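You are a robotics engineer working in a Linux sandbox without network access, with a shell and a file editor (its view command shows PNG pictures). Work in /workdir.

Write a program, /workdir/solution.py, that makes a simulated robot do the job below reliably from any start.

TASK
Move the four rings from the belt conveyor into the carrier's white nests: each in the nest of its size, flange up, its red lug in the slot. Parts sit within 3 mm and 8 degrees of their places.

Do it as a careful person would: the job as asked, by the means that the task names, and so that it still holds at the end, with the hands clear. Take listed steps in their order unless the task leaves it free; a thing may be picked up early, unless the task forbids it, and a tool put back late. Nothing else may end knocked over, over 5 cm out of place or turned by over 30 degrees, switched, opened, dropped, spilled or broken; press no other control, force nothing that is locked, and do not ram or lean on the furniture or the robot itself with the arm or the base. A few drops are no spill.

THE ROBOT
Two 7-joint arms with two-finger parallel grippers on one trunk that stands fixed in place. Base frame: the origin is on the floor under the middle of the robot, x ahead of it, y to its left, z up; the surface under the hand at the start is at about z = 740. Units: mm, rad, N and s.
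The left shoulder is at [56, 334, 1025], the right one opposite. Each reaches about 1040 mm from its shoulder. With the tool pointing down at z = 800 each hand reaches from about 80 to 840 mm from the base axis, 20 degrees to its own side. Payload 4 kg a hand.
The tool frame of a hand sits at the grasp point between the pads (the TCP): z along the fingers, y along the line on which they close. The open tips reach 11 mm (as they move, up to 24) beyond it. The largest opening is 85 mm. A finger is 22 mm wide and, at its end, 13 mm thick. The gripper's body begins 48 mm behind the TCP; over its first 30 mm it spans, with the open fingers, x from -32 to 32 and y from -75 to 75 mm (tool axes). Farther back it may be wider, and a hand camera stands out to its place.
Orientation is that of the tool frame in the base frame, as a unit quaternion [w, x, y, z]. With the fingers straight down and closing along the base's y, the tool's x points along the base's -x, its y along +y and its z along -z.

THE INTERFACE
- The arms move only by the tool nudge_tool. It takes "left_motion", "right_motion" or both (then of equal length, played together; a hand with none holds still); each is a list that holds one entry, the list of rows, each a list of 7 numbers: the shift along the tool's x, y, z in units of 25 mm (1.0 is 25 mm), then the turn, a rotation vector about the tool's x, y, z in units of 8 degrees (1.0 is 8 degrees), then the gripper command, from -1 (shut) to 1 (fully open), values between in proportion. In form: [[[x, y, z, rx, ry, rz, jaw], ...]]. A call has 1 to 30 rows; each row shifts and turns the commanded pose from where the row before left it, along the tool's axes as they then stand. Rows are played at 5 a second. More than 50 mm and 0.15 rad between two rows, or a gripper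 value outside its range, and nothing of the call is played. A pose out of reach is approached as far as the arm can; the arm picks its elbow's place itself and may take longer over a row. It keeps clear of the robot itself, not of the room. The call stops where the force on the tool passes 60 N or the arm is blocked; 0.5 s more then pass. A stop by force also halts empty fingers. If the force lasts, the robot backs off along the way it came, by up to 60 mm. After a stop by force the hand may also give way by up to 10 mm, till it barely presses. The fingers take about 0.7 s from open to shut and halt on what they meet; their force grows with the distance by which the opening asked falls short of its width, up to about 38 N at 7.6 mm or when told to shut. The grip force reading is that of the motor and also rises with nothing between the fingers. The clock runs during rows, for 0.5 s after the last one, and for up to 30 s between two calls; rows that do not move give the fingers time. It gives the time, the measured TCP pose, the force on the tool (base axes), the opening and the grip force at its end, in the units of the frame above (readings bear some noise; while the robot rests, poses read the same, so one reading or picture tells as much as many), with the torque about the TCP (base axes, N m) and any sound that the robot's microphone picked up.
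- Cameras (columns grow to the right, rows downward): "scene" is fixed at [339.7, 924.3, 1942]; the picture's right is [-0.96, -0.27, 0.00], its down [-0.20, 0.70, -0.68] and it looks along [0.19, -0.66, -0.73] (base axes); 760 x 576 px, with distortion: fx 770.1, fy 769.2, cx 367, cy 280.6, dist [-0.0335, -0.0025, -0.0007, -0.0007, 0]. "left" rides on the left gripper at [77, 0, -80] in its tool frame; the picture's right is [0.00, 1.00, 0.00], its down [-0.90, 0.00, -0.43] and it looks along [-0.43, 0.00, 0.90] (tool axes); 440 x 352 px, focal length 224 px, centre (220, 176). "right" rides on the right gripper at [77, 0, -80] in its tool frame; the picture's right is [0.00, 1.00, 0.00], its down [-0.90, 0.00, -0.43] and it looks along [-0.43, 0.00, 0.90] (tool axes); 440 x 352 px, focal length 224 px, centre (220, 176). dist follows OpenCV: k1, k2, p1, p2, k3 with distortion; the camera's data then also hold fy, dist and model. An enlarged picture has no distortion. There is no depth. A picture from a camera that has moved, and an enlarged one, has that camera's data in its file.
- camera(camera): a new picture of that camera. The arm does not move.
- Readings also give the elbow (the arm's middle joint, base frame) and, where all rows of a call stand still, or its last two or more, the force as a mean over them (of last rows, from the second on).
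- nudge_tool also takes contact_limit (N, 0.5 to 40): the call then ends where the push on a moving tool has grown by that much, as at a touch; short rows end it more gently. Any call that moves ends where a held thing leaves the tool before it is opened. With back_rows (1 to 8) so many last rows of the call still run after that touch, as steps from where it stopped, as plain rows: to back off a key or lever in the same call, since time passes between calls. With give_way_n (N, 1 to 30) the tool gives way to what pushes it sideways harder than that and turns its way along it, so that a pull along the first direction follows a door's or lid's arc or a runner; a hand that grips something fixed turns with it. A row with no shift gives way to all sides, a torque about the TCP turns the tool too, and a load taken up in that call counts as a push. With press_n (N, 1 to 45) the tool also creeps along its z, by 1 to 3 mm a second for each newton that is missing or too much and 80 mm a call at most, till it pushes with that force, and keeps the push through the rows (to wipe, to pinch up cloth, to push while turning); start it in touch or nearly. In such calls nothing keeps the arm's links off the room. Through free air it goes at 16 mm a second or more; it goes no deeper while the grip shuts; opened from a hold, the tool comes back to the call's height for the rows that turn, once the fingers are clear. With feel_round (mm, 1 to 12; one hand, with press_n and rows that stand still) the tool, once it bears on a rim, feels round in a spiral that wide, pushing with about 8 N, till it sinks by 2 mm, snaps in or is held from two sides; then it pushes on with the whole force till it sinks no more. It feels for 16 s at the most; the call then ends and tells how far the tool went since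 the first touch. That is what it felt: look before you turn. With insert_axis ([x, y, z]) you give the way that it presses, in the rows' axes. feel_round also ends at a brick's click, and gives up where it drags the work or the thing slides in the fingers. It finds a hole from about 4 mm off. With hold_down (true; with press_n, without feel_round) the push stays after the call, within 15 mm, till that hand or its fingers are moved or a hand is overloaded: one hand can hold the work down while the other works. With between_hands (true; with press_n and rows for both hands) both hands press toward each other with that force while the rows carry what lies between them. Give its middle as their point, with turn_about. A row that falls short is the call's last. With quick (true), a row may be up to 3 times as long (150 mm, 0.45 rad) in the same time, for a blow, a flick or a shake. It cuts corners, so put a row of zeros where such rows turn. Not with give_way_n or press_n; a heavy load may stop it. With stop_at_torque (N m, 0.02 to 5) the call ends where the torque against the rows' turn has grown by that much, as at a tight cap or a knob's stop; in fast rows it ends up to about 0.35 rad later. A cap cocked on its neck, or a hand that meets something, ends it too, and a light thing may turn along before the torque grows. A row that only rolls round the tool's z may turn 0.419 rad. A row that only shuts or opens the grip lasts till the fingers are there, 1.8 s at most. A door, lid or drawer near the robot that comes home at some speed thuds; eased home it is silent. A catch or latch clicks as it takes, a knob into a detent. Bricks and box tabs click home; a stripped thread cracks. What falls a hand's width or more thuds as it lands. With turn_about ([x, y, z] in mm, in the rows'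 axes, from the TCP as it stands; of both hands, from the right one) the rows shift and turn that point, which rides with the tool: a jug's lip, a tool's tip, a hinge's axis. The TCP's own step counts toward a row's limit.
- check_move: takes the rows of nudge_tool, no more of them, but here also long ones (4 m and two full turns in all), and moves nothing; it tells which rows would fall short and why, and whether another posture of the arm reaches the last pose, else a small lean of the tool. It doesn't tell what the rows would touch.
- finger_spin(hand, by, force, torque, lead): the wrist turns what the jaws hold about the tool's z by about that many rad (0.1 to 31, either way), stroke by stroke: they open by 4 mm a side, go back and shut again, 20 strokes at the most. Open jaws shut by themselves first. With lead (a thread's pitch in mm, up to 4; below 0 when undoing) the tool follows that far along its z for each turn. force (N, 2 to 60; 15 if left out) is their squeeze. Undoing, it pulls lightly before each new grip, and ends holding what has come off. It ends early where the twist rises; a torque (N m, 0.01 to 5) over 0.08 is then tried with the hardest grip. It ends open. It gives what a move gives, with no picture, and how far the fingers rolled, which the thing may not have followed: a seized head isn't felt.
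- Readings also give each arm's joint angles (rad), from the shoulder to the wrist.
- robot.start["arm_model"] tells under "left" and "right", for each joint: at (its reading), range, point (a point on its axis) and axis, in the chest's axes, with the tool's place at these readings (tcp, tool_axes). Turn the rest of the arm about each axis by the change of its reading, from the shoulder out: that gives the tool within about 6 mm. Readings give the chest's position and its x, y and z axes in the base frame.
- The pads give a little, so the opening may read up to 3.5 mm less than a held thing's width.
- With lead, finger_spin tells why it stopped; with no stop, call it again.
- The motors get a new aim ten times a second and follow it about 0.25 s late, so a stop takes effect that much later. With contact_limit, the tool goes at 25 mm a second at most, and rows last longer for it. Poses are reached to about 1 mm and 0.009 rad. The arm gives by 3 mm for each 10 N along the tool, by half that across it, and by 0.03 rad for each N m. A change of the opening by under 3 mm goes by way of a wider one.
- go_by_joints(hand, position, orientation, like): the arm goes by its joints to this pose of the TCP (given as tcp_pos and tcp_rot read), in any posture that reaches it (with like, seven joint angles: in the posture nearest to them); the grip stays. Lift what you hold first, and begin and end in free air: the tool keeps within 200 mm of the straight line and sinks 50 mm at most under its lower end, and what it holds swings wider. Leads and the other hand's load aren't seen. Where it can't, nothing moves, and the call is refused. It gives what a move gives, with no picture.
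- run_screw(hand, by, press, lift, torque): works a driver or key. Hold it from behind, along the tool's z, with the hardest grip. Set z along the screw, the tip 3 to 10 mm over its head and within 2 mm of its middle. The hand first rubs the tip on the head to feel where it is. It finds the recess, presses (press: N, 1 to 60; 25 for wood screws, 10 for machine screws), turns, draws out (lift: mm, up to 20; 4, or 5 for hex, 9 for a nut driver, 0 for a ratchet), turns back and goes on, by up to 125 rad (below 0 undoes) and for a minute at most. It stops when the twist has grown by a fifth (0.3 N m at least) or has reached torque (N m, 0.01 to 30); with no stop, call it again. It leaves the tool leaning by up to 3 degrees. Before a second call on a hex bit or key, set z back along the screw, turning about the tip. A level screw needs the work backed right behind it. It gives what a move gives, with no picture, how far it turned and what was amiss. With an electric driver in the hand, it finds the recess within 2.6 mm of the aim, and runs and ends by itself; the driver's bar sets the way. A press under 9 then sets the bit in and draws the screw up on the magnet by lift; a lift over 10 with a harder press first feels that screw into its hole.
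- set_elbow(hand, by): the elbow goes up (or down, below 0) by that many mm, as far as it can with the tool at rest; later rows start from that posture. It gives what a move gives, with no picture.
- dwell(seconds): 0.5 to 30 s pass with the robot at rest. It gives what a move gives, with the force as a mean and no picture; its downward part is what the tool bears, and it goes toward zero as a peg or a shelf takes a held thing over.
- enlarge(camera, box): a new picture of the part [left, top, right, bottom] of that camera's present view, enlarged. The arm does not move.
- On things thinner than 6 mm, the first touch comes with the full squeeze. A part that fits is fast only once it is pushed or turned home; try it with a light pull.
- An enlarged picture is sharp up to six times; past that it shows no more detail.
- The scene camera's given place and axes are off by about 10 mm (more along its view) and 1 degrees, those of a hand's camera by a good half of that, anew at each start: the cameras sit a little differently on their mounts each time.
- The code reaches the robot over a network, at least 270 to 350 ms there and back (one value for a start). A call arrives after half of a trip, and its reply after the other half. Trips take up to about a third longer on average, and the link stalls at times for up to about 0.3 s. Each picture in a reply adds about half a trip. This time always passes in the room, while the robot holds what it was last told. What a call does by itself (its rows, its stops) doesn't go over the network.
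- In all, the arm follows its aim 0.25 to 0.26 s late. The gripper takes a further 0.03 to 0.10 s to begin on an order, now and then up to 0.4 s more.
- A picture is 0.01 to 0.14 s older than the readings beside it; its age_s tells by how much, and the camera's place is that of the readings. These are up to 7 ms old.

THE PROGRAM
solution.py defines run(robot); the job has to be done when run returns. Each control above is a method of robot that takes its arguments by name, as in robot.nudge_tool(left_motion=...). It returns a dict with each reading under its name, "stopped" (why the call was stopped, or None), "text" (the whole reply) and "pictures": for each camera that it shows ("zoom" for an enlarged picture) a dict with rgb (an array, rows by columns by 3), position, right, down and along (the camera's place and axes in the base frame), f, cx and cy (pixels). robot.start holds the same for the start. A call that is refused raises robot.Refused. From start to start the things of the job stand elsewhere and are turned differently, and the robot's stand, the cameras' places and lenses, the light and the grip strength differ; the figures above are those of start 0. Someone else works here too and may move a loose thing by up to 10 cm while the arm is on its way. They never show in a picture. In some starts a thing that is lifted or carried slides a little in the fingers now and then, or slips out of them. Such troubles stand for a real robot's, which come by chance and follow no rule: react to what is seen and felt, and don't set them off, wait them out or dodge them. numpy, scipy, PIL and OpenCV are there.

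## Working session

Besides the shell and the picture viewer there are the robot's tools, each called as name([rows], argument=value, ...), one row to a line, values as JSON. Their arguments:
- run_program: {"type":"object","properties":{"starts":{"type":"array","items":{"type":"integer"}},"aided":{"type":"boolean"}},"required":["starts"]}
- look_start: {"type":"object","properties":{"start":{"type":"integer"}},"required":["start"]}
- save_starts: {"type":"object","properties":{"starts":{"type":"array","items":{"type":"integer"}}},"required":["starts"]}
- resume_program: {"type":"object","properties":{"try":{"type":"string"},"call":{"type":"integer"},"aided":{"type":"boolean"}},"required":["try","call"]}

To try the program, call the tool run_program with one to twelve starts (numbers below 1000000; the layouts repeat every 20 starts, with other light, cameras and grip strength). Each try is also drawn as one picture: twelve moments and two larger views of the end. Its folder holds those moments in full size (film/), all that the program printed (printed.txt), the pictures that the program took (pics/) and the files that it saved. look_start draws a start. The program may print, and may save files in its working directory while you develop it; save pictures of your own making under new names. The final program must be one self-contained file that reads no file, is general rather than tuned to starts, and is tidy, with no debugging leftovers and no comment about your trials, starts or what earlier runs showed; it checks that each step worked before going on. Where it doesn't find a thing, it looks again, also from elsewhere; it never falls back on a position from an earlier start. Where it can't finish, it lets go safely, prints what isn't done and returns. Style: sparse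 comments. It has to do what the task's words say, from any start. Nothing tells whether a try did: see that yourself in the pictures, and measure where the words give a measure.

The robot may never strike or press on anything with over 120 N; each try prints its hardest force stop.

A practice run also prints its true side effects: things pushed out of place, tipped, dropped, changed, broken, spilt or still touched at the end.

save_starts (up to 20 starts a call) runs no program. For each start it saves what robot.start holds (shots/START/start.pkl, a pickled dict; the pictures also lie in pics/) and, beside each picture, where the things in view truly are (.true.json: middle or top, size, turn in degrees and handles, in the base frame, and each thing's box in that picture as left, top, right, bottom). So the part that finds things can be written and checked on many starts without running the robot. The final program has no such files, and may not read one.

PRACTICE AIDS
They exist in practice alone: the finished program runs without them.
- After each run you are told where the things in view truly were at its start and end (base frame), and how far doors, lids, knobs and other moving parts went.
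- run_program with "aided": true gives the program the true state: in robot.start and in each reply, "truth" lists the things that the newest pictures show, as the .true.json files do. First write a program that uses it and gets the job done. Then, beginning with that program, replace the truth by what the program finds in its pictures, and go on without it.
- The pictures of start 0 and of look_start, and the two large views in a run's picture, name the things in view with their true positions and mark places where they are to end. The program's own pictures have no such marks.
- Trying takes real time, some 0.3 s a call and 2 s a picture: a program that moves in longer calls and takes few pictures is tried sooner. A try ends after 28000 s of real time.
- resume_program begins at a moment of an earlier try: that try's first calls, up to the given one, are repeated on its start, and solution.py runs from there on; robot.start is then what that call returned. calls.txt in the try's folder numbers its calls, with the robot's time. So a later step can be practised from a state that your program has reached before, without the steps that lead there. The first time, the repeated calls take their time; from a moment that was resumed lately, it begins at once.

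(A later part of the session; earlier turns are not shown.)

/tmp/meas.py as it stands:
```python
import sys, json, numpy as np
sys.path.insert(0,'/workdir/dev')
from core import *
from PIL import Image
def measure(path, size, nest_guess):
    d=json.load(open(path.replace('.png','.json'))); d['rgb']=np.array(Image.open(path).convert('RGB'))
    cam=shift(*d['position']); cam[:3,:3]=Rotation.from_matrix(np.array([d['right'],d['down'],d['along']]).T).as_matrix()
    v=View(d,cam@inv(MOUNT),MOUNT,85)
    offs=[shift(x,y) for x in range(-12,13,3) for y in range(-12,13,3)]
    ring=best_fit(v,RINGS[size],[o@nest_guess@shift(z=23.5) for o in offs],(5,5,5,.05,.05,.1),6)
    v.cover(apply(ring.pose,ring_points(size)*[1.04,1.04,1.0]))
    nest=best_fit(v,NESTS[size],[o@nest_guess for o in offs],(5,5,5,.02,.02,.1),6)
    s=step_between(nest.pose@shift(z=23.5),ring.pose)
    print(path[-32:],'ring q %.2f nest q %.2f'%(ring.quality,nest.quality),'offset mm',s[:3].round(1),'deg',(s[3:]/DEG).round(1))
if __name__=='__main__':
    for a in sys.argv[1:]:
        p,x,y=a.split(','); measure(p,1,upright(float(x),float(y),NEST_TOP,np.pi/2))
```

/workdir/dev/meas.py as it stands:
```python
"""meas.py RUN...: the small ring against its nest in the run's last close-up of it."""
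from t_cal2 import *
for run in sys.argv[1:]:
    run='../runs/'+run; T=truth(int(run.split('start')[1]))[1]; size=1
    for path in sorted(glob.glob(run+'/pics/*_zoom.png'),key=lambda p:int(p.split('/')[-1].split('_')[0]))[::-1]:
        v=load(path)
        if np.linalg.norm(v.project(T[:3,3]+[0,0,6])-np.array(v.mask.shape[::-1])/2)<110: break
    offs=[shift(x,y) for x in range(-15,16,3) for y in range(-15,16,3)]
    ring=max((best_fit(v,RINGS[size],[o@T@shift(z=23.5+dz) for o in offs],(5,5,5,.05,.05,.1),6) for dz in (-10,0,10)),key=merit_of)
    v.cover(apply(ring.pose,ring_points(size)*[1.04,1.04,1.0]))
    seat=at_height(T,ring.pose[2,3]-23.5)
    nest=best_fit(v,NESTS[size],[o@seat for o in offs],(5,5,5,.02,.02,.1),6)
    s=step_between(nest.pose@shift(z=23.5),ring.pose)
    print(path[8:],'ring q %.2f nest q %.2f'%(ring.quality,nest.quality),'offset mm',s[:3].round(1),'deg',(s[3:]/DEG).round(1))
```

run_program(starts=[322,400,401,402,403,404,405,406,407,408,409,410], aided=false)

```text
start 322: the program ran to its end; ended at 254 s after 122 calls; force stops 0; side effects: none; picture: runs/029_start322/film.png
truly, at the start (base frame, mm): smallest lugged ring middle [630.0, -444.0, 817.0], turned 95.0 degrees; small lugged ring middle [606.0, 223.0, 817.0], turned -151.0 degrees; large lugged ring middle [632.0, -363.0, 817.0], turned 135.0 degrees; largest lugged ring middle [619.0, -166.0, 817.0], turned 27.0 degrees; nest carrier middle [455.0, -100.0, 751.0], turned -90.0 degrees; leaflet middle [853.0, 18.0, 873.0], turned -83.0 degrees; two-way radio middle [880.0, -300.0, 832.0], turned -80.0 degrees
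truly, at the end (base frame, mm): smallest lugged ring middle [457.0, -50.0, 769.0], turned -1.0 degrees; small lugged ring middle [455.0, -249.0, 769.0], turned 91.0 degrees; large lugged ring middle [455.0, 49.0, 769.0], turned -91.0 degrees; largest lugged ring middle [454.0, -149.0, 769.0], turned 180.0 degrees; nest carrier middle [455.0, -100.0, 751.0], turned -90.0 degrees
All four rings are in their nests.

start 400: the program ran to its end; ended at 245 s after 120 calls; force stops 0; side effects: none; picture: runs/029_start400/film.png
truly, at the start (base frame, mm): smallest lugged ring middle [657.0, -218.0, 817.0], turned 7.0 degrees; small lugged ring middle [687.0, 227.0, 817.0], turned 119.0 degrees; large lugged ring middle [677.0, 130.0, 817.0], turned -101.0 degrees; largest lugged ring middle [669.0, -18.0, 817.0], turned 110.0 degrees; nest carrier middle [505.0, -100.0, 751.0], turned -90.0 degrees
truly, at the end (base frame, mm): smallest lugged ring middle [506.0, -49.0, 769.0], turned 0.0 degrees; large lugged ring middle [505.0, 48.0, 769.0], turned -90.0 degrees; largest lugged ring middle [503.0, -150.0, 769.0], turned -180.0 degrees; nest carrier middle [505.0, -100.0, 751.0], turned -90.0 degrees
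All four rings are in their nests.

start 401: the program ran to its end; ended at 322 s after 165 calls; force stops 0; side effects: none; picture: runs/029_start401/film.png
truly, at the start (base frame, mm): smallest lugged ring middle [558.0, 91.0, 817.0], turned -27.0 degrees; small lugged ring middle [556.0, 428.0, 817.0], turned 41.0 degrees; large lugged ring middle [559.0, -39.0, 817.0], turned -70.0 degrees; largest lugged ring middle [570.0, 191.0, 817.0], turned -91.0 degrees; nest carrier middle [405.0, 100.0, 751.0], turned -90.0 degrees; two-way radio middle [830.0, -100.0, 832.0], turned -80.0 degrees; leaflet middle [764.0, 230.0, 873.0], turned -95.0 degrees
truly, at the end (base frame, mm): smallest lugged ring middle [406.0, 150.0, 769.0], turned 0.0 degrees; small lugged ring middle [405.0, -49.0, 769.0], turned 91.0 degrees; large lugged ring middle [405.0, 248.0, 769.0], turned -89.0 degrees; largest lugged ring middle [403.0, 50.0, 769.0], turned 180.0 degrees; nest carrier middle [405.0, 100.0, 751.0], turned -90.0 degrees
All four rings are in their nests.

start 402: the program ran to its end; ended at 257 s after 135 calls; force stops 0; side effects: none; picture: runs/029_start402/film.png
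truly, at the start (base frame, mm): smallest lugged ring middle [630.0, -444.0, 817.0], turned 95.0 degrees; small lugged ring middle [606.0, 223.0, 817.0], turned -151.0 degrees; large lugged ring middle [632.0, -363.0, 817.0], turned 135.0 degrees; largest lugged ring middle [619.0, -166.0, 817.0], turned 27.0 degrees; nest carrier middle [455.0, -100.0, 751.0], turned -90.0 degrees; leaflet middle [853.0, 18.0, 873.0], turned -83.0 degrees
truly, at the end (base frame, mm): smallest lugged ring middle [457.0, -50.0, 769.0], turned 1.0 degrees; small lugged ring middle [456.0, -248.0, 769.0], turned 90.0 degrees; large lugged ring middle [455.0, 48.0, 769.0], turned -90.0 degrees; largest lugged ring middle [454.0, -150.0, 769.0], turned 180.0 degrees; nest carrier middle [455.0, -100.0, 751.0], turned -90.0 degrees
All four rings are in their nests.

start 403: the program ran to its end; ended at 437 s after 223 calls; force stops 0; side effects: none; picture: runs/029_start403/film.png
truly, at the start (base frame, mm): smallest lugged ring middle [641.0, -349.0, 817.0], turned -155.0 degrees; small lugged ring middle [635.0, 217.0, 817.0], turned 154.0 degrees; large lugged ring middle [617.0, -160.0, 817.0], turned 84.0 degrees; largest lugged ring middle [617.0, 48.0, 817.0], turned 108.0 degrees; nest carrier middle [455.0, -50.0, 751.0], turned -90.0 degrees; leaflet middle [851.0, 193.0, 873.0], turned -94.0 degrees
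truly, at the end (base frame, mm): smallest lugged ring middle [457.0, 0.0, 769.0], turned 0.0 degrees; small lugged ring middle [455.0, -198.0, 769.0], turned 90.0 degrees; large lugged ring middle [454.0, 98.0, 769.0], turned -90.0 degrees; largest lugged ring middle [454.0, -101.0, 769.0], turned 179.0 degrees; nest carrier middle [455.0, -50.0, 751.0], turned -90.0 degrees
smallest ring: it slipped out of the fingers
smallest ring: it slipped out of the fingers
small ring: it slipped out of the fingers
large ring: it slipped out of the fingers
All four rings are in their nests.

start 404: the program ran to its end; ended at 277 s after 127 calls; force stops 0; side effects: none; picture: runs/029_start404/film.png
truly, at the start (base frame, mm): smallest lugged ring middle [604.0, -167.0, 817.0], turned 145.0 degrees; small lugged ring middle [624.0, 288.0, 817.0], turned 52.0 degrees; large lugged ring middle [620.0, 103.0, 817.0], turned -150.0 degrees; largest lugged ring middle [613.0, 2.0, 817.0], turned 94.0 degrees; nest carrier middle [455.0, 0.0, 751.0], turned -90.0 degrees; two-way radio middle [880.0, -200.0, 832.0], turned -80.0 degrees
truly, at the end (base frame, mm): smallest lugged ring middle [456.0, 50.0, 769.0], turned 0.0 degrees; small lugged ring middle [456.0, -149.0, 769.0], turned 90.0 degrees; large lugged ring middle [455.0, 148.0, 769.0], turned -91.0 degrees; largest lugged ring middle [454.0, -49.0, 769.0], turned 180.0 degrees; nest carrier middle [455.0, 0.0, 751.0], turned -90.0 degrees
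All four rings are in their nests.

start 405: the program ran to its end; ended at 237 s after 121 calls; force stops 0; side effects: none; picture: runs/029_start405/film.png
truly, at the start (base frame, mm): smallest lugged ring middle [596.0, -224.0, 817.0], turned -125.0 degrees; small lugged ring middle [600.0, 125.0, 817.0], turned -87.0 degrees; large lugged ring middle [637.0, -122.0, 817.0], turned 86.0 degrees; largest lugged ring middle [609.0, -27.0, 817.0], turned 129.0 degrees; nest carrier middle [455.0, -50.0, 751.0], turned -90.0 degrees; two-way radio middle [880.0, -250.0, 832.0], turned -80.0 degrees
truly, at the end (base frame, mm): smallest lugged ring middle [457.0, 1.0, 769.0], turned 0.0 degrees; small lugged ring middle [455.0, -198.0, 769.0], turned 90.0 degrees; large lugged ring middle [455.0, 99.0, 769.0], turned -90.0 degrees; largest lugged ring middle [453.0, -100.0, 769.0], turned 180.0 degrees; nest carrier middle [455.0, -50.0, 751.0], turned -90.0 degrees
All four rings are in their nests.

start 406: the program ran to its end; ended at 278 s after 132 calls; force stops 0; side effects: none; picture: runs/029_start406/film.png
truly, at the start (base frame, mm): smallest lugged ring middle [598.0, -185.0, 817.0], turned 78.0 degrees; small lugged ring middle [610.0, 260.0, 817.0], turned 23.0 degrees; large lugged ring middle [614.0, -295.0, 817.0], turned 135.0 degrees; largest lugged ring middle [625.0, 33.0, 817.0], turned -57.0 degrees; nest carrier middle [455.0, 50.0, 751.0], turned -90.0 degrees
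truly, at the end (base frame, mm): smallest lugged ring middle [456.0, 100.0, 769.0], turned -1.0 degrees; small lugged ring middle [456.0, -98.0, 769.0], turned 90.0 degrees; large lugged ring middle [456.0, 198.0, 769.0], turned -90.0 degrees; largest lugged ring middle [454.0, 1.0, 769.0], turned -180.0 degrees; nest carrier middle [455.0, 50.0, 751.0], turned -90.0 degrees
All four rings are in their nests.

start 407: the program ran to its end; ended at 265 s after 138 calls; force stops 0; side effects: none; picture: runs/029_start407/film.png
truly, at the start (base frame, mm): smallest lugged ring middle [603.0, -66.0, 817.0], turned 141.0 degrees; small lugged ring middle [628.0, 278.0, 817.0], turned -100.0 degrees; large lugged ring middle [635.0, -194.0, 817.0], turned -132.0 degrees; largest lugged ring middle [614.0, 167.0, 817.0], turned -94.0 degrees; nest carrier middle [455.0, -50.0, 751.0], turned -90.0 degrees; leaflet middle [854.0, 11.0, 873.0], turned -88.0 degrees; two-way radio middle [880.0, -250.0, 832.0], turned -80.0 degrees
truly, at the end (base frame, mm): smallest lugged ring middle [457.0, 0.0, 769.0], turned 0.0 degrees; small lugged ring middle [456.0, -198.0, 769.0], turned 90.0 degrees; large lugged ring middle [455.0, 98.0, 769.0], turned -90.0 degrees; largest lugged ring middle [454.0, -100.0, 769.0], turned -180.0 degrees; nest carrier middle [455.0, -50.0, 751.0], turned -90.0 degrees
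All four rings are in their nests.

start 408: the program ran to its end; ended at 469 s after 222 calls; force stops 0; side effects: none; picture: runs/029_start408/film.png
truly, at the start (base frame, mm): smallest lugged ring middle [702.0, -268.0, 817.0], turned -178.0 degrees; small lugged ring middle [709.0, 42.0, 817.0], turned -25.0 degrees; large lugged ring middle [724.0, -46.0, 817.0], turned -25.0 degrees; largest lugged ring middle [725.0, 283.0, 817.0], turned -73.0 degrees; nest carrier middle [555.0, 50.0, 751.0], turned -90.0 degrees
truly, at the end (base frame, mm): smallest lugged ring middle [557.0, 100.0, 769.0], turned 0.0 degrees; small lugged ring middle [556.0, -98.0, 769.0], turned 90.0 degrees; large lugged ring middle [556.0, 199.0, 769.0], turned -91.0 degrees; largest lugged ring middle [554.0, 0.0, 769.0], turned 180.0 degrees; nest carrier middle [555.0, 50.0, 751.0], turned -90.0 degrees
smallest ring: it slipped out of the fingers
small ring: it slides in the fingers
largest ring: it slipped out of the fingers
largest ring: it isn't where it was put down
All four rings are in their nests.

start 409: the program ran to its end; ended at 306 s after 146 calls; force stops 0; side effects: none; picture: runs/029_start409/film.png
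truly, at the start (base frame, mm): smallest lugged ring middle [591.0, -174.0, 817.0], turned -51.0 degrees; small lugged ring middle [554.0, 294.0, 817.0], turned -161.0 degrees; large lugged ring middle [571.0, -56.0, 817.0], turned -82.0 degrees; largest lugged ring middle [574.0, 138.0, 817.0], turned -50.0 degrees; nest carrier middle [405.0, 0.0, 751.0], turned -90.0 degrees; two-way radio middle [830.0, -200.0, 832.0], turned -80.0 degrees; leaflet middle [852.0, 173.0, 873.0], turned -90.0 degrees
truly, at the end (base frame, mm): smallest lugged ring middle [407.0, 50.0, 769.0], turned -1.0 degrees; small lugged ring middle [405.0, -148.0, 769.0], turned 91.0 degrees; large lugged ring middle [405.0, 149.0, 769.0], turned -92.0 degrees; largest lugged ring middle [403.0, -50.0, 769.0], turned 180.0 degrees; nest carrier middle [405.0, 0.0, 751.0], turned -90.0 degrees
large ring: it slipped out of the fingers
All four rings are in their nests.

start 410: the program ran to its end; ended at 292 s after 150 calls; force stops 0; side effects: none; picture: runs/029_start410/film.png
truly, at the start (base frame, mm): smallest lugged ring middle [666.0, -196.0, 817.0], turned 168.0 degrees; small lugged ring middle [651.0, 175.0, 817.0], turned -19.0 degrees; large lugged ring middle [678.0, -36.0, 817.0], turned 127.0 degrees; largest lugged ring middle [681.0, 273.0, 817.0], turned 54.0 degrees; nest carrier middle [505.0, 0.0, 751.0], turned -90.0 degrees
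truly, at the end (base frame, mm): smallest lugged ring middle [506.0, 51.0, 769.0], turned 0.0 degrees; small lugged ring middle [505.0, -149.0, 769.0], turned 90.0 degrees; large lugged ring middle [506.0, 148.0, 769.0], turned -90.0 degrees; largest lugged ring middle [503.0, -50.0, 769.0], turned 180.0 degrees; nest carrier middle [505.0, 0.0, 751.0], turned -90.0 degrees
large ring: it slipped out of the fingers
All four rings are in their nests.
```

```bash
cd /workdir/dev; python3 meas.py 029_start400
```

```text
029_start400/pics/140_zoom.png ring q 0.83 nest q 0.47 offset mm [-1.1 -0.2 -1. ] deg [-0.4 -0.3  0.3]
```

run_program(starts=[411,412,413,414,415,416,417,418,419,420,421,422], aided=false)

```text
start 411: the program ran to its end; ended at 611 s after 296 calls; force stops 0; side effects: none; picture: runs/030_start411/film.png
truly, at the start (base frame, mm): smallest lugged ring middle [721.0, -413.0, 817.0], turned 7.0 degrees; small lugged ring middle [729.0, 76.0, 817.0], turned -150.0 degrees; large lugged ring middle [722.0, -279.0, 817.0], turned -73.0 degrees; largest lugged ring middle [719.0, -55.0, 817.0], turned -69.0 degrees; nest carrier middle [555.0, -100.0, 751.0], turned -90.0 degrees
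truly, at the end (base frame, mm): smallest lugged ring middle [556.0, -50.0, 769.0], turned 0.0 degrees; small lugged ring middle [555.0, -249.0, 769.0], turned 90.0 degrees; large lugged ring middle [555.0, 48.0, 769.0], turned -91.0 degrees; largest lugged ring middle [553.0, -149.0, 769.0], turned 180.0 degrees; nest carrier middle [555.0, -100.0, 751.0], turned -90.0 degrees
small ring: it slides in the fingers
large ring: it slides in the fingers
large ring: it slipped out of the fingers
large ring: it slipped out of the fingers
large ring: it slipped out of the fingers
largest ring: it slides in the fingers
largest ring: it slipped out of the fingers
All four rings are in their nests.

start 412: the program ran to its end; ended at 215 s after 123 calls; force stops 0; side effects: none; picture: runs/030_start412/film.png
truly, at the start (base frame, mm): smallest lugged ring middle [639.0, -289.0, 817.0], turned -154.0 degrees; small lugged ring middle [601.0, 119.0, 817.0], turned 25.0 degrees; large lugged ring middle [626.0, -195.0, 817.0], turned -18.0 degrees; largest lugged ring middle [633.0, -79.0, 818.0], turned 25.0 degrees; nest carrier middle [455.0, -100.0, 751.0], turned -90.0 degrees; two-way radio middle [880.0, -300.0, 832.0], turned -80.0 degrees; leaflet middle [823.0, 103.0, 873.0], turned -100.0 degrees
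truly, at the end (base frame, mm): smallest lugged ring middle [457.0, -50.0, 769.0], turned 0.0 degrees; small lugged ring middle [456.0, -249.0, 769.0], turned 90.0 degrees; large lugged ring middle [455.0, 49.0, 769.0], turned -90.0 degrees; largest lugged ring middle [453.0, -150.0, 769.0], turned -180.0 degrees; nest carrier middle [455.0, -100.0, 751.0], turned -90.0 degrees
largest ring: it is no longer where it was
All four rings are in their nests.

start 413: the program ran to its end; ended at 279 s after 129 calls; force stops 0; side effects: none; picture: runs/030_start413/film.png
truly, at the start (base frame, mm): smallest lugged ring middle [559.0, -158.0, 817.0], turned -175.0 degrees; small lugged ring middle [564.0, 188.0, 817.0], turned 133.0 degrees; large lugged ring middle [552.0, -83.0, 817.0], turned 138.0 degrees; largest lugged ring middle [569.0, 82.0, 817.0], turned 110.0 degrees; nest carrier middle [405.0, 0.0, 751.0], turned -90.0 degrees; leaflet middle [819.0, 138.0, 873.0], turned -95.0 degrees
truly, at the end (base frame, mm): smallest lugged ring middle [406.0, 51.0, 769.0], turned 0.0 degrees; small lugged ring middle [406.0, -149.0, 769.0], turned 90.0 degrees; large lugged ring middle [404.0, 148.0, 769.0], turned -90.0 degrees; largest lugged ring middle [403.0, -50.0, 769.0], turned 179.0 degrees; nest carrier middle [405.0, 0.0, 751.0], turned -90.0 degrees
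All four rings are in their nests.

start 414: the program ran to its end; ended at 252 s after 125 calls; force stops 0; side effects: none; picture: runs/030_start414/film.png
truly, at the start (base frame, mm): smallest lugged ring middle [631.0, -375.0, 817.0], turned -28.0 degrees; small lugged ring middle [611.0, 259.0, 817.0], turned -103.0 degrees; large lugged ring middle [636.0, -219.0, 817.0], turned -173.0 degrees; largest lugged ring middle [619.0, -54.0, 817.0], turned -52.0 degrees; nest carrier middle [455.0, -50.0, 751.0], turned -90.0 degrees; leaflet middle [841.0, 88.0, 873.0], turned -83.0 degrees; two-way radio middle [880.0, -250.0, 832.0], turned -80.0 degrees
truly, at the end (base frame, mm): smallest lugged ring middle [456.0, 0.0, 769.0], turned 0.0 degrees; large lugged ring middle [455.0, 99.0, 769.0], turned -90.0 degrees; largest lugged ring middle [454.0, -101.0, 769.0], turned 179.0 degrees; nest carrier middle [455.0, -50.0, 751.0], turned -90.0 degrees
All four rings are in their nests.

start 415: the program ran to its end; ended at 246 s after 128 calls; force stops 0; side effects: none; picture: runs/030_start415/film.png
truly, at the start (base frame, mm): smallest lugged ring middle [551.0, -382.0, 817.0], turned 160.0 degrees; small lugged ring middle [569.0, 100.0, 817.0], turned -168.0 degrees; large lugged ring middle [555.0, -148.0, 817.0], turned -150.0 degrees; largest lugged ring middle [579.0, -33.0, 817.0], turned 148.0 degrees; nest carrier middle [405.0, -50.0, 751.0], turned -90.0 degrees; leaflet middle [782.0, 181.0, 873.0], turned -93.0 degrees; two-way radio middle [830.0, -250.0, 832.0], turned -80.0 degrees
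truly, at the end (base frame, mm): smallest lugged ring middle [406.0, 0.0, 769.0], turned 0.0 degrees; small lugged ring middle [405.0, -198.0, 769.0], turned 90.0 degrees; large lugged ring middle [405.0, 99.0, 769.0], turned -90.0 degrees; largest lugged ring middle [403.0, -100.0, 769.0], turned 180.0 degrees; nest carrier middle [405.0, -50.0, 751.0], turned -90.0 degrees
All four rings are in their nests.

start 416: the program ran to its end; ended at 291 s after 130 calls; force stops 0; side effects: none; picture: runs/030_start416/film.png
truly, at the start (base frame, mm): smallest lugged ring middle [671.0, -266.0, 817.0], turned 88.0 degrees; small lugged ring middle [662.0, 136.0, 817.0], turned 52.0 degrees; large lugged ring middle [684.0, -85.0, 817.0], turned 130.0 degrees; largest lugged ring middle [666.0, 39.0, 817.0], turned 109.0 degrees; nest carrier middle [505.0, -50.0, 751.0], turned -90.0 degrees
truly, at the end (base frame, mm): smallest lugged ring middle [507.0, 1.0, 769.0], turned 0.0 degrees; small lugged ring middle [505.0, -198.0, 769.0], turned 90.0 degrees; large lugged ring middle [505.0, 100.0, 769.0], turned -90.0 degrees; largest lugged ring middle [503.0, -100.0, 769.0], turned 179.0 degrees; nest carrier middle [505.0, -50.0, 751.0], turned -90.0 degrees
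All four rings are in their nests.

start 417: the program ran to its end; ended at 240 s after 125 calls; force stops 0; side effects: none; picture: runs/030_start417/film.png
truly, at the start (base frame, mm): smallest lugged ring middle [626.0, -115.0, 817.0], turned 103.0 degrees; small lugged ring middle [610.0, 339.0, 817.0], turned -33.0 degrees; large lugged ring middle [622.0, 8.0, 817.0], turned 107.0 degrees; largest lugged ring middle [629.0, 161.0, 817.0], turned 119.0 degrees; nest carrier middle [455.0, 0.0, 751.0], turned -90.0 degrees; leaflet middle [831.0, 264.0, 873.0], turned -104.0 degrees
truly, at the end (base frame, mm): smallest lugged ring middle [457.0, 50.0, 769.0], turned 1.0 degrees; small lugged ring middle [456.0, -148.0, 769.0], turned 91.0 degrees; large lugged ring middle [455.0, 148.0, 769.0], turned -89.0 degrees; largest lugged ring middle [453.0, -50.0, 769.0], turned 180.0 degrees; nest carrier middle [455.0, 0.0, 751.0], turned -90.0 degrees
All four rings are in their nests.

start 418: the program ran to its end; ended at 215 s after 123 calls; force stops 0; side effects: none; picture: runs/030_start418/film.png
truly, at the start (base frame, mm): smallest lugged ring middle [577.0, -315.0, 817.0], turned 83.0 degrees; small lugged ring middle [569.0, 107.0, 817.0], turned -85.0 degrees; large lugged ring middle [571.0, -63.0, 817.0], turned -48.0 degrees; largest lugged ring middle [569.0, 31.0, 817.0], turned 110.0 degrees; nest carrier middle [405.0, -50.0, 751.0], turned -90.0 degrees; leaflet middle [764.0, 65.0, 873.0], turned -97.0 degrees; two-way radio middle [830.0, -250.0, 832.0], turned -80.0 degrees
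truly, at the end (base frame, mm): smallest lugged ring middle [406.0, 0.0, 769.0], turned 0.0 degrees; small lugged ring middle [405.0, -198.0, 769.0], turned 90.0 degrees; large lugged ring middle [406.0, 99.0, 769.0], turned -90.0 degrees; largest lugged ring middle [404.0, -100.0, 769.0], turned 180.0 degrees; nest carrier middle [405.0, -50.0, 751.0], turned -90.0 degrees
All four rings are in their nests.

start 419: the program ran to its end; ended at 229 s after 128 calls; force stops 0; side effects: none; picture: runs/030_start419/film.png
truly, at the start (base frame, mm): smallest lugged ring middle [558.0, -234.0, 817.0], turned 75.0 degrees; small lugged ring middle [559.0, 322.0, 817.0], turned 98.0 degrees; large lugged ring middle [554.0, -90.0, 817.0], turned 48.0 degrees; largest lugged ring middle [570.0, 71.0, 817.0], turned -1.0 degrees; nest carrier middle [405.0, 50.0, 751.0], turned -90.0 degrees; leaflet middle [810.0, 255.0, 873.0], turned -85.0 degrees
truly, at the end (base frame, mm): smallest lugged ring middle [406.0, 100.0, 769.0], turned 0.0 degrees; small lugged ring middle [404.0, -99.0, 769.0], turned 88.0 degrees; large lugged ring middle [405.0, 199.0, 769.0], turned -90.0 degrees; largest lugged ring middle [403.0, 0.0, 769.0], turned 179.0 degrees; nest carrier middle [405.0, 50.0, 751.0], turned -90.0 degrees
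smallest ring: it is no longer where it was
All four rings are in their nests.

start 420: the program ran to its end; ended at 277 s after 128 calls; force stops 0; side effects: none; picture: runs/030_start420/film.png
truly, at the start (base frame, mm): smallest lugged ring middle [657.0, -218.0, 817.0], turned 7.0 degrees; small lugged ring middle [687.0, 227.0, 817.0], turned 119.0 degrees; large lugged ring middle [677.0, 130.0, 817.0], turned -101.0 degrees; largest lugged ring middle [669.0, -18.0, 817.0], turned 110.0 degrees; nest carrier middle [505.0, -100.0, 751.0], turned -90.0 degrees
truly, at the end (base frame, mm): smallest lugged ring middle [506.0, -50.0, 769.0], turned 0.0 degrees; small lugged ring middle [506.0, -248.0, 769.0], turned 90.0 degrees; large lugged ring middle [505.0, 49.0, 769.0], turned -90.0 degrees; largest lugged ring middle [503.0, -150.0, 769.0], turned -180.0 degrees; nest carrier middle [505.0, -100.0, 751.0], turned -90.0 degrees
All four rings are in their nests.

start 421: the program ran to its end; ended at 328 s after 166 calls; force stops 0; side effects: none; picture: runs/030_start421/film.png
truly, at the start (base frame, mm): smallest lugged ring middle [558.0, 91.0, 817.0], turned -27.0 degrees; small lugged ring middle [556.0, 428.0, 817.0], turned 41.0 degrees; large lugged ring middle [559.0, -39.0, 817.0], turned -70.0 degrees; largest lugged ring middle [570.0, 191.0, 817.0], turned -91.0 degrees; leaflet middle [764.0, 230.0, 873.0], turned -95.0 degrees; nest carrier middle [405.0, 100.0, 751.0], turned -90.0 degrees
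truly, at the end (base frame, mm): smallest lugged ring middle [407.0, 150.0, 769.0], turned 1.0 degrees; small lugged ring middle [405.0, -49.0, 769.0], turned 90.0 degrees; large lugged ring middle [406.0, 249.0, 769.0], turned -91.0 degrees; largest lugged ring middle [404.0, 50.0, 769.0], turned 180.0 degrees; nest carrier middle [405.0, 100.0, 751.0], turned -90.0 degrees
All four rings are in their nests.

start 422: the program ran to its end; ended at 238 s after 129 calls; force stops 0; side effects: none; picture: runs/030_start422/film.png
truly, at the start (base frame, mm): smallest lugged ring middle [630.0, -444.0, 817.0], turned 95.0 degrees; small lugged ring middle [606.0, 223.0, 817.0], turned -151.0 degrees; large lugged ring middle [632.0, -363.0, 817.0], turned 135.0 degrees; largest lugged ring middle [619.0, -166.0, 817.0], turned 27.0 degrees; nest carrier middle [455.0, -100.0, 751.0], turned -90.0 degrees
truly, at the end (base frame, mm): smallest lugged ring middle [456.0, -50.0, 769.0], turned 0.0 degrees; small lugged ring middle [455.0, -248.0, 769.0], turned 91.0 degrees; large lugged ring middle [456.0, 48.0, 769.0], turned -90.0 degrees; largest lugged ring middle [453.0, -149.0, 769.0], turned 180.0 degrees; nest carrier middle [455.0, -100.0, 751.0], turned -90.0 degrees
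All four rings are in their nests.
```

```bash
cd /workdir/dev; python3 meas.py 030_start414
```

```text
030_start414/pics/144_zoom.png ring q 0.84 nest q 0.49 offset mm [-0.5 -0.4 -1.6] deg [ 0.1  0.5 -0. ]
```

run_program(starts=[5003,5024,5045,5066,5087,5108,5129,5150,5171,5192,5213,5234], aided=false)

```text
start 5003: the program ran to its end; ended at 259 s after 128 calls; force stops 0; side effects: none; picture: runs/031_start5003/film.png
truly, at the start (base frame, mm): smallest lugged ring middle [641.0, -349.0, 817.0], turned -155.0 degrees; small lugged ring middle [635.0, 216.0, 817.0], turned 154.0 degrees; large lugged ring middle [617.0, -161.0, 817.0], turned 84.0 degrees; largest lugged ring middle [617.0, 47.0, 817.0], turned 108.0 degrees; nest carrier middle [455.0, -50.0, 751.0], turned -90.0 degrees; leaflet middle [851.0, 193.0, 873.0], turned -95.0 degrees
truly, at the end (base frame, mm): smallest lugged ring middle [457.0, 0.0, 769.0], turned 0.0 degrees; small lugged ring middle [454.0, -199.0, 769.0], turned 90.0 degrees; large lugged ring middle [455.0, 99.0, 769.0], turned -90.0 degrees; largest lugged ring middle [454.0, -101.0, 769.0], turned 178.0 degrees; nest carrier middle [455.0, -50.0, 751.0], turned -90.0 degrees
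All four rings are in their nests.

start 5024: the program ran to its end; ended at 253 s after 125 calls; force stops 0; side effects: none; picture: runs/031_start5024/film.png
truly, at the start (base frame, mm): smallest lugged ring middle [604.0, -167.0, 817.0], turned 145.0 degrees; small lugged ring middle [624.0, 288.0, 817.0], turned 52.0 degrees; large lugged ring middle [620.0, 103.0, 817.0], turned -150.0 degrees; largest lugged ring middle [613.0, 2.0, 817.0], turned 93.0 degrees; nest carrier middle [455.0, 0.0, 751.0], turned -90.0 degrees; leaflet middle [831.0, 125.0, 873.0], turned -100.0 degrees; two-way radio middle [880.0, -200.0, 832.0], turned -80.0 degrees
truly, at the end (base frame, mm): smallest lugged ring middle [456.0, 50.0, 769.0], turned 0.0 degrees; small lugged ring middle [455.0, -148.0, 769.0], turned 91.0 degrees; large lugged ring middle [456.0, 149.0, 769.0], turned -90.0 degrees; largest lugged ring middle [453.0, -50.0, 769.0], turned -180.0 degrees; nest carrier middle [455.0, 0.0, 751.0], turned -90.0 degrees
All four rings are in their nests.

start 5045: the program ran to its end; ended at 4187 s after 1551 calls; force stops 0; side effects: rl carrier was pushed out of place; picture: runs/031_start5045/film.png
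truly, at the start (base frame, mm): smallest lugged ring middle [596.0, -224.0, 817.0], turned -125.0 degrees; small lugged ring middle [600.0, 125.0, 817.0], turned -87.0 degrees; large lugged ring middle [637.0, -122.0, 817.0], turned 86.0 degrees; largest lugged ring middle [609.0, -27.0, 817.0], turned 129.0 degrees; nest carrier middle [455.0, -50.0, 751.0], turned -90.0 degrees; two-way radio middle [880.0, -250.0, 832.0], turned -80.0 degrees
truly, at the end (base frame, mm): smallest lugged ring middle [466.0, -4.0, 769.0], turned 36.0 degrees; small lugged ring middle [457.0, -216.0, 757.0], turned 90.0 degrees; large lugged ring middle [437.0, 240.0, 774.0], turned -96.0 degrees; largest lugged ring middle [449.0, -101.0, 757.0], turned -168.0 degrees; nest carrier middle [433.0, 140.0, 751.0], turned -99.0 degrees
smallest ring: it slipped out of the fingers
smallest ring: it is no longer where it was
smallest ring: the fingers can't get at it
smallest ring: the fingers can't get at it
large ring: it slipped out of the fingers
large ring: it doesn't go into its nest
large ring: it isn't where it was put down
large ring: it is no longer where it was
large ring: it is no longer where it was
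large ring: it is no longer where it was
largest ring: it isn't where it was put down
largest ring: it isn't to be seen
largest ring: it isn't to be seen
smallest ring: it can't be brought square over its nest
smallest ring: the right hand doesn't get there
smallest ring: it slipped out of the fingers
smallest ring: the right hand doesn't get there
smallest ring: it slipped out of the fingers
smallest ring: it isn't to be seen
large ring: it is no longer where it was
large ring: it is no longer where it was
large ring: it is no longer where it was
large ring: it is no longer where it was
large ring: it is no longer where it was
smallest ring: it isn't to be seen
large ring: it is no longer where it was
large ring: it is no longer where it was
large ring: it is no longer where it was
large ring: it is no longer where it was
largest ring: it is no longer where it was
largest ring: it isn't to be seen
small ring: it isn't where it was put down
small ring: it is no longer where it was
small ring: it isn't to be seen
small ring: it isn't to be seen
small ring: it is no longer where it was
Not in their nests: smallest, small, large, largest.

start 5066: the program ran to its end; ended at 279 s after 143 calls; force stops 0; side effects: none; picture: runs/031_start5066/film.png
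truly, at the start (base frame, mm): smallest lugged ring middle [598.0, -184.0, 817.0], turned 78.0 degrees; small lugged ring middle [610.0, 260.0, 817.0], turned 23.0 degrees; large lugged ring middle [614.0, -295.0, 817.0], turned 135.0 degrees; largest lugged ring middle [625.0, 33.0, 817.0], turned -57.0 degrees; nest carrier middle [455.0, 50.0, 751.0], turned -90.0 degrees; two-way radio middle [880.0, -150.0, 832.0], turned -80.0 degrees; leaflet middle [904.0, 240.0, 873.0], turned -90.0 degrees
truly, at the end (base frame, mm): smallest lugged ring middle [457.0, 100.0, 769.0], turned 1.0 degrees; small lugged ring middle [455.0, -99.0, 769.0], turned 90.0 degrees; large lugged ring middle [455.0, 199.0, 769.0], turned -91.0 degrees; largest lugged ring middle [453.0, 0.0, 769.0], turned 180.0 degrees; nest carrier middle [455.0, 50.0, 751.0], turned -90.0 degrees
All four rings are in their nests.

start 5087: the program ran to its end; ended at 274 s after 132 calls; force stops 0; side effects: none; picture: runs/031_start5087/film.png
truly, at the start (base frame, mm): smallest lugged ring middle [603.0, -66.0, 817.0], turned 141.0 degrees; small lugged ring middle [628.0, 278.0, 817.0], turned -100.0 degrees; large lugged ring middle [635.0, -194.0, 817.0], turned -132.0 degrees; largest lugged ring middle [614.0, 167.0, 817.0], turned -94.0 degrees; nest carrier middle [455.0, -50.0, 751.0], turned -90.0 degrees; leaflet middle [854.0, 11.0, 873.0], turned -88.0 degrees; two-way radio middle [880.0, -250.0, 832.0], turned -80.0 degrees
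truly, at the end (base frame, mm): smallest lugged ring middle [457.0, 1.0, 769.0], turned 0.0 degrees; small lugged ring middle [455.0, -198.0, 769.0], turned 90.0 degrees; large lugged ring middle [456.0, 98.0, 769.0], turned -91.0 degrees; largest lugged ring middle [454.0, -99.0, 769.0], turned 180.0 degrees; nest carrier middle [455.0, -50.0, 751.0], turned -90.0 degrees
All four rings are in their nests.

start 5108: the program ran to its end; ended at 266 s after 148 calls; force stops 0; side effects: none; picture: runs/031_start5108/film.png
truly, at the start (base frame, mm): smallest lugged ring middle [702.0, -268.0, 817.0], turned -178.0 degrees; small lugged ring middle [709.0, 43.0, 817.0], turned -25.0 degrees; large lugged ring middle [724.0, -46.0, 817.0], turned -25.0 degrees; largest lugged ring middle [725.0, 283.0, 817.0], turned -73.0 degrees; nest carrier middle [555.0, 50.0, 751.0], turned -90.0 degrees
truly, at the end (base frame, mm): smallest lugged ring middle [557.0, 100.0, 769.0], turned 0.0 degrees; small lugged ring middle [555.0, -99.0, 769.0], turned 91.0 degrees; large lugged ring middle [555.0, 199.0, 769.0], turned -89.0 degrees; largest lugged ring middle [553.0, 0.0, 769.0], turned -180.0 degrees; nest carrier middle [555.0, 50.0, 751.0], turned -90.0 degrees
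largest ring: it slides in the fingers
All four rings are in their nests.

start 5129: the program ran to its end; ended at 233 s after 130 calls; force stops 0; side effects: none; picture: runs/031_start5129/film.png
truly, at the start (base frame, mm): smallest lugged ring middle [591.0, -174.0, 817.0], turned -51.0 degrees; small lugged ring middle [554.0, 294.0, 817.0], turned -161.0 degrees; large lugged ring middle [571.0, -56.0, 817.0], turned -82.0 degrees; largest lugged ring middle [574.0, 138.0, 817.0], turned -50.0 degrees; nest carrier middle [405.0, 0.0, 751.0], turned -90.0 degrees; two-way radio middle [830.0, -200.0, 832.0], turned -80.0 degrees; leaflet middle [852.0, 173.0, 873.0], turned -90.0 degrees
truly, at the end (base frame, mm): smallest lugged ring middle [406.0, 50.0, 769.0], turned 0.0 degrees; small lugged ring middle [405.0, -148.0, 769.0], turned 89.0 degrees; large lugged ring middle [405.0, 149.0, 769.0], turned -91.0 degrees; largest lugged ring middle [403.0, -50.0, 769.0], turned -180.0 degrees; nest carrier middle [405.0, 0.0, 751.0], turned -90.0 degrees
All four rings are in their nests.

start 5150: the program ran to its end; ended at 244 s after 127 calls; force stops 0; side effects: none; picture: runs/031_start5150/film.png
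truly, at the start (base frame, mm): smallest lugged ring middle [666.0, -196.0, 817.0], turned 168.0 degrees; small lugged ring middle [651.0, 175.0, 817.0], turned -19.0 degrees; large lugged ring middle [678.0, -36.0, 817.0], turned 127.0 degrees; largest lugged ring middle [681.0, 273.0, 817.0], turned 54.0 degrees; nest carrier middle [505.0, 0.0, 751.0], turned -90.0 degrees; leaflet middle [922.0, 212.0, 873.0], turned -80.0 degrees
truly, at the end (base frame, mm): smallest lugged ring middle [507.0, 50.0, 769.0], turned 0.0 degrees; large lugged ring middle [505.0, 149.0, 769.0], turned -90.0 degrees; largest lugged ring middle [503.0, -50.0, 769.0], turned 180.0 degrees; nest carrier middle [505.0, 0.0, 751.0], turned -90.0 degrees
All four rings are in their nests.

start 5171: the program ran to its end; ended at 271 s after 132 calls; force stops 0; side effects: none; picture: runs/031_start5171/film.png
truly, at the start (base frame, mm): smallest lugged ring middle [721.0, -413.0, 817.0], turned 7.0 degrees; small lugged ring middle [729.0, 76.0, 817.0], turned -150.0 degrees; large lugged ring middle [722.0, -279.0, 817.0], turned -73.0 degrees; largest lugged ring middle [719.0, -55.0, 817.0], turned -69.0 degrees; nest carrier middle [555.0, -100.0, 751.0], turned -90.0 degrees
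truly, at the end (base frame, mm): smallest lugged ring middle [557.0, -50.0, 769.0], turned 0.0 degrees; small lugged ring middle [555.0, -248.0, 769.0], turned 90.0 degrees; large lugged ring middle [556.0, 49.0, 769.0], turned -90.0 degrees; largest lugged ring middle [554.0, -150.0, 769.0], turned 180.0 degrees; nest carrier middle [555.0, -100.0, 751.0], turned -90.0 degrees
All four rings are in their nests.

start 5192: the program ran to its end; ended at 228 s after 126 calls; force stops 0; side effects: none; picture: runs/031_start5192/film.png
truly, at the start (base frame, mm): smallest lugged ring middle [639.0, -289.0, 817.0], turned -154.0 degrees; small lugged ring middle [601.0, 119.0, 817.0], turned 25.0 degrees; large lugged ring middle [626.0, -195.0, 817.0], turned -18.0 degrees; largest lugged ring middle [633.0, -79.0, 818.0], turned 25.0 degrees; leaflet middle [823.0, 103.0, 873.0], turned -100.0 degrees; nest carrier middle [455.0, -100.0, 751.0], turned -90.0 degrees
truly, at the end (base frame, mm): smallest lugged ring middle [457.0, -50.0, 769.0], turned 0.0 degrees; small lugged ring middle [455.0, -248.0, 769.0], turned 89.0 degrees; large lugged ring middle [455.0, 49.0, 769.0], turned -90.0 degrees; largest lugged ring middle [453.0, -150.0, 769.0], turned -180.0 degrees; nest carrier middle [455.0, -100.0, 751.0], turned -90.0 degrees
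All four rings are in their nests.

start 5213: the program ran to its end; ended at 568 s after 241 calls; force stops 0; side effects: none; picture: runs/031_start5213/film.png
truly, at the start (base frame, mm): smallest lugged ring middle [559.0, -158.0, 817.0], turned -175.0 degrees; small lugged ring middle [564.0, 188.0, 817.0], turned 133.0 degrees; large lugged ring middle [552.0, -83.0, 817.0], turned 138.0 degrees; largest lugged ring middle [569.0, 82.0, 817.0], turned 110.0 degrees; nest carrier middle [405.0, 0.0, 751.0], turned -90.0 degrees; leaflet middle [819.0, 138.0, 873.0], turned -95.0 degrees; two-way radio middle [830.0, -200.0, 832.0], turned -80.0 degrees
truly, at the end (base frame, mm): smallest lugged ring middle [407.0, 50.0, 769.0], turned 0.0 degrees; small lugged ring middle [405.0, -149.0, 769.0], turned 91.0 degrees; large lugged ring middle [405.0, 149.0, 769.0], turned -90.0 degrees; largest lugged ring middle [404.0, -50.0, 769.0], turned 180.0 degrees; nest carrier middle [405.0, 0.0, 751.0], turned -90.0 degrees
smallest ring: it slipped out of the fingers
smallest ring: it isn't between the fingers
smallest ring: it can't be made out between the fingers
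smallest ring: it can't be made out between the fingers
smallest ring: it isn't between the fingers
All four rings are in their nests.

start 5234: the program ran to its end; ended at 631 s after 329 calls; force stops 0; side effects: none; picture: runs/031_start5234/film.png
truly, at the start (base frame, mm): smallest lugged ring middle [631.0, -375.0, 817.0], turned -28.0 degrees; small lugged ring middle [611.0, 259.0, 817.0], turned -103.0 degrees; large lugged ring middle [636.0, -219.0, 817.0], turned -173.0 degrees; largest lugged ring middle [619.0, -54.0, 817.0], turned -52.0 degrees; nest carrier middle [455.0, -50.0, 751.0], turned -90.0 degrees; leaflet middle [841.0, 88.0, 873.0], turned -83.0 degrees; two-way radio middle [880.0, -250.0, 832.0], turned -80.0 degrees
truly, at the end (base frame, mm): smallest lugged ring middle [457.0, 0.0, 769.0], turned 0.0 degrees; small lugged ring middle [456.0, -198.0, 769.0], turned 90.0 degrees; large lugged ring middle [455.0, 99.0, 769.0], turned -90.0 degrees; largest lugged ring middle [454.0, -100.0, 769.0], turned 180.0 degrees; nest carrier middle [455.0, -50.0, 751.0], turned -90.0 degrees
smallest ring: it is no longer where it was
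smallest ring: it slipped out of the fingers
smallest ring: it slipped out of the fingers
smallest ring: it slipped out of the fingers
smallest ring: it isn't between the fingers
small ring: it slipped out of the fingers
large ring: it slipped out of the fingers
smallest ring: it isn't between the fingers
smallest ring: it isn't between the fingers
smallest ring: it isn't between the fingers
smallest ring: it isn't between the fingers
smallest ring: it isn't between the fingers
All four rings are in their nests.
```

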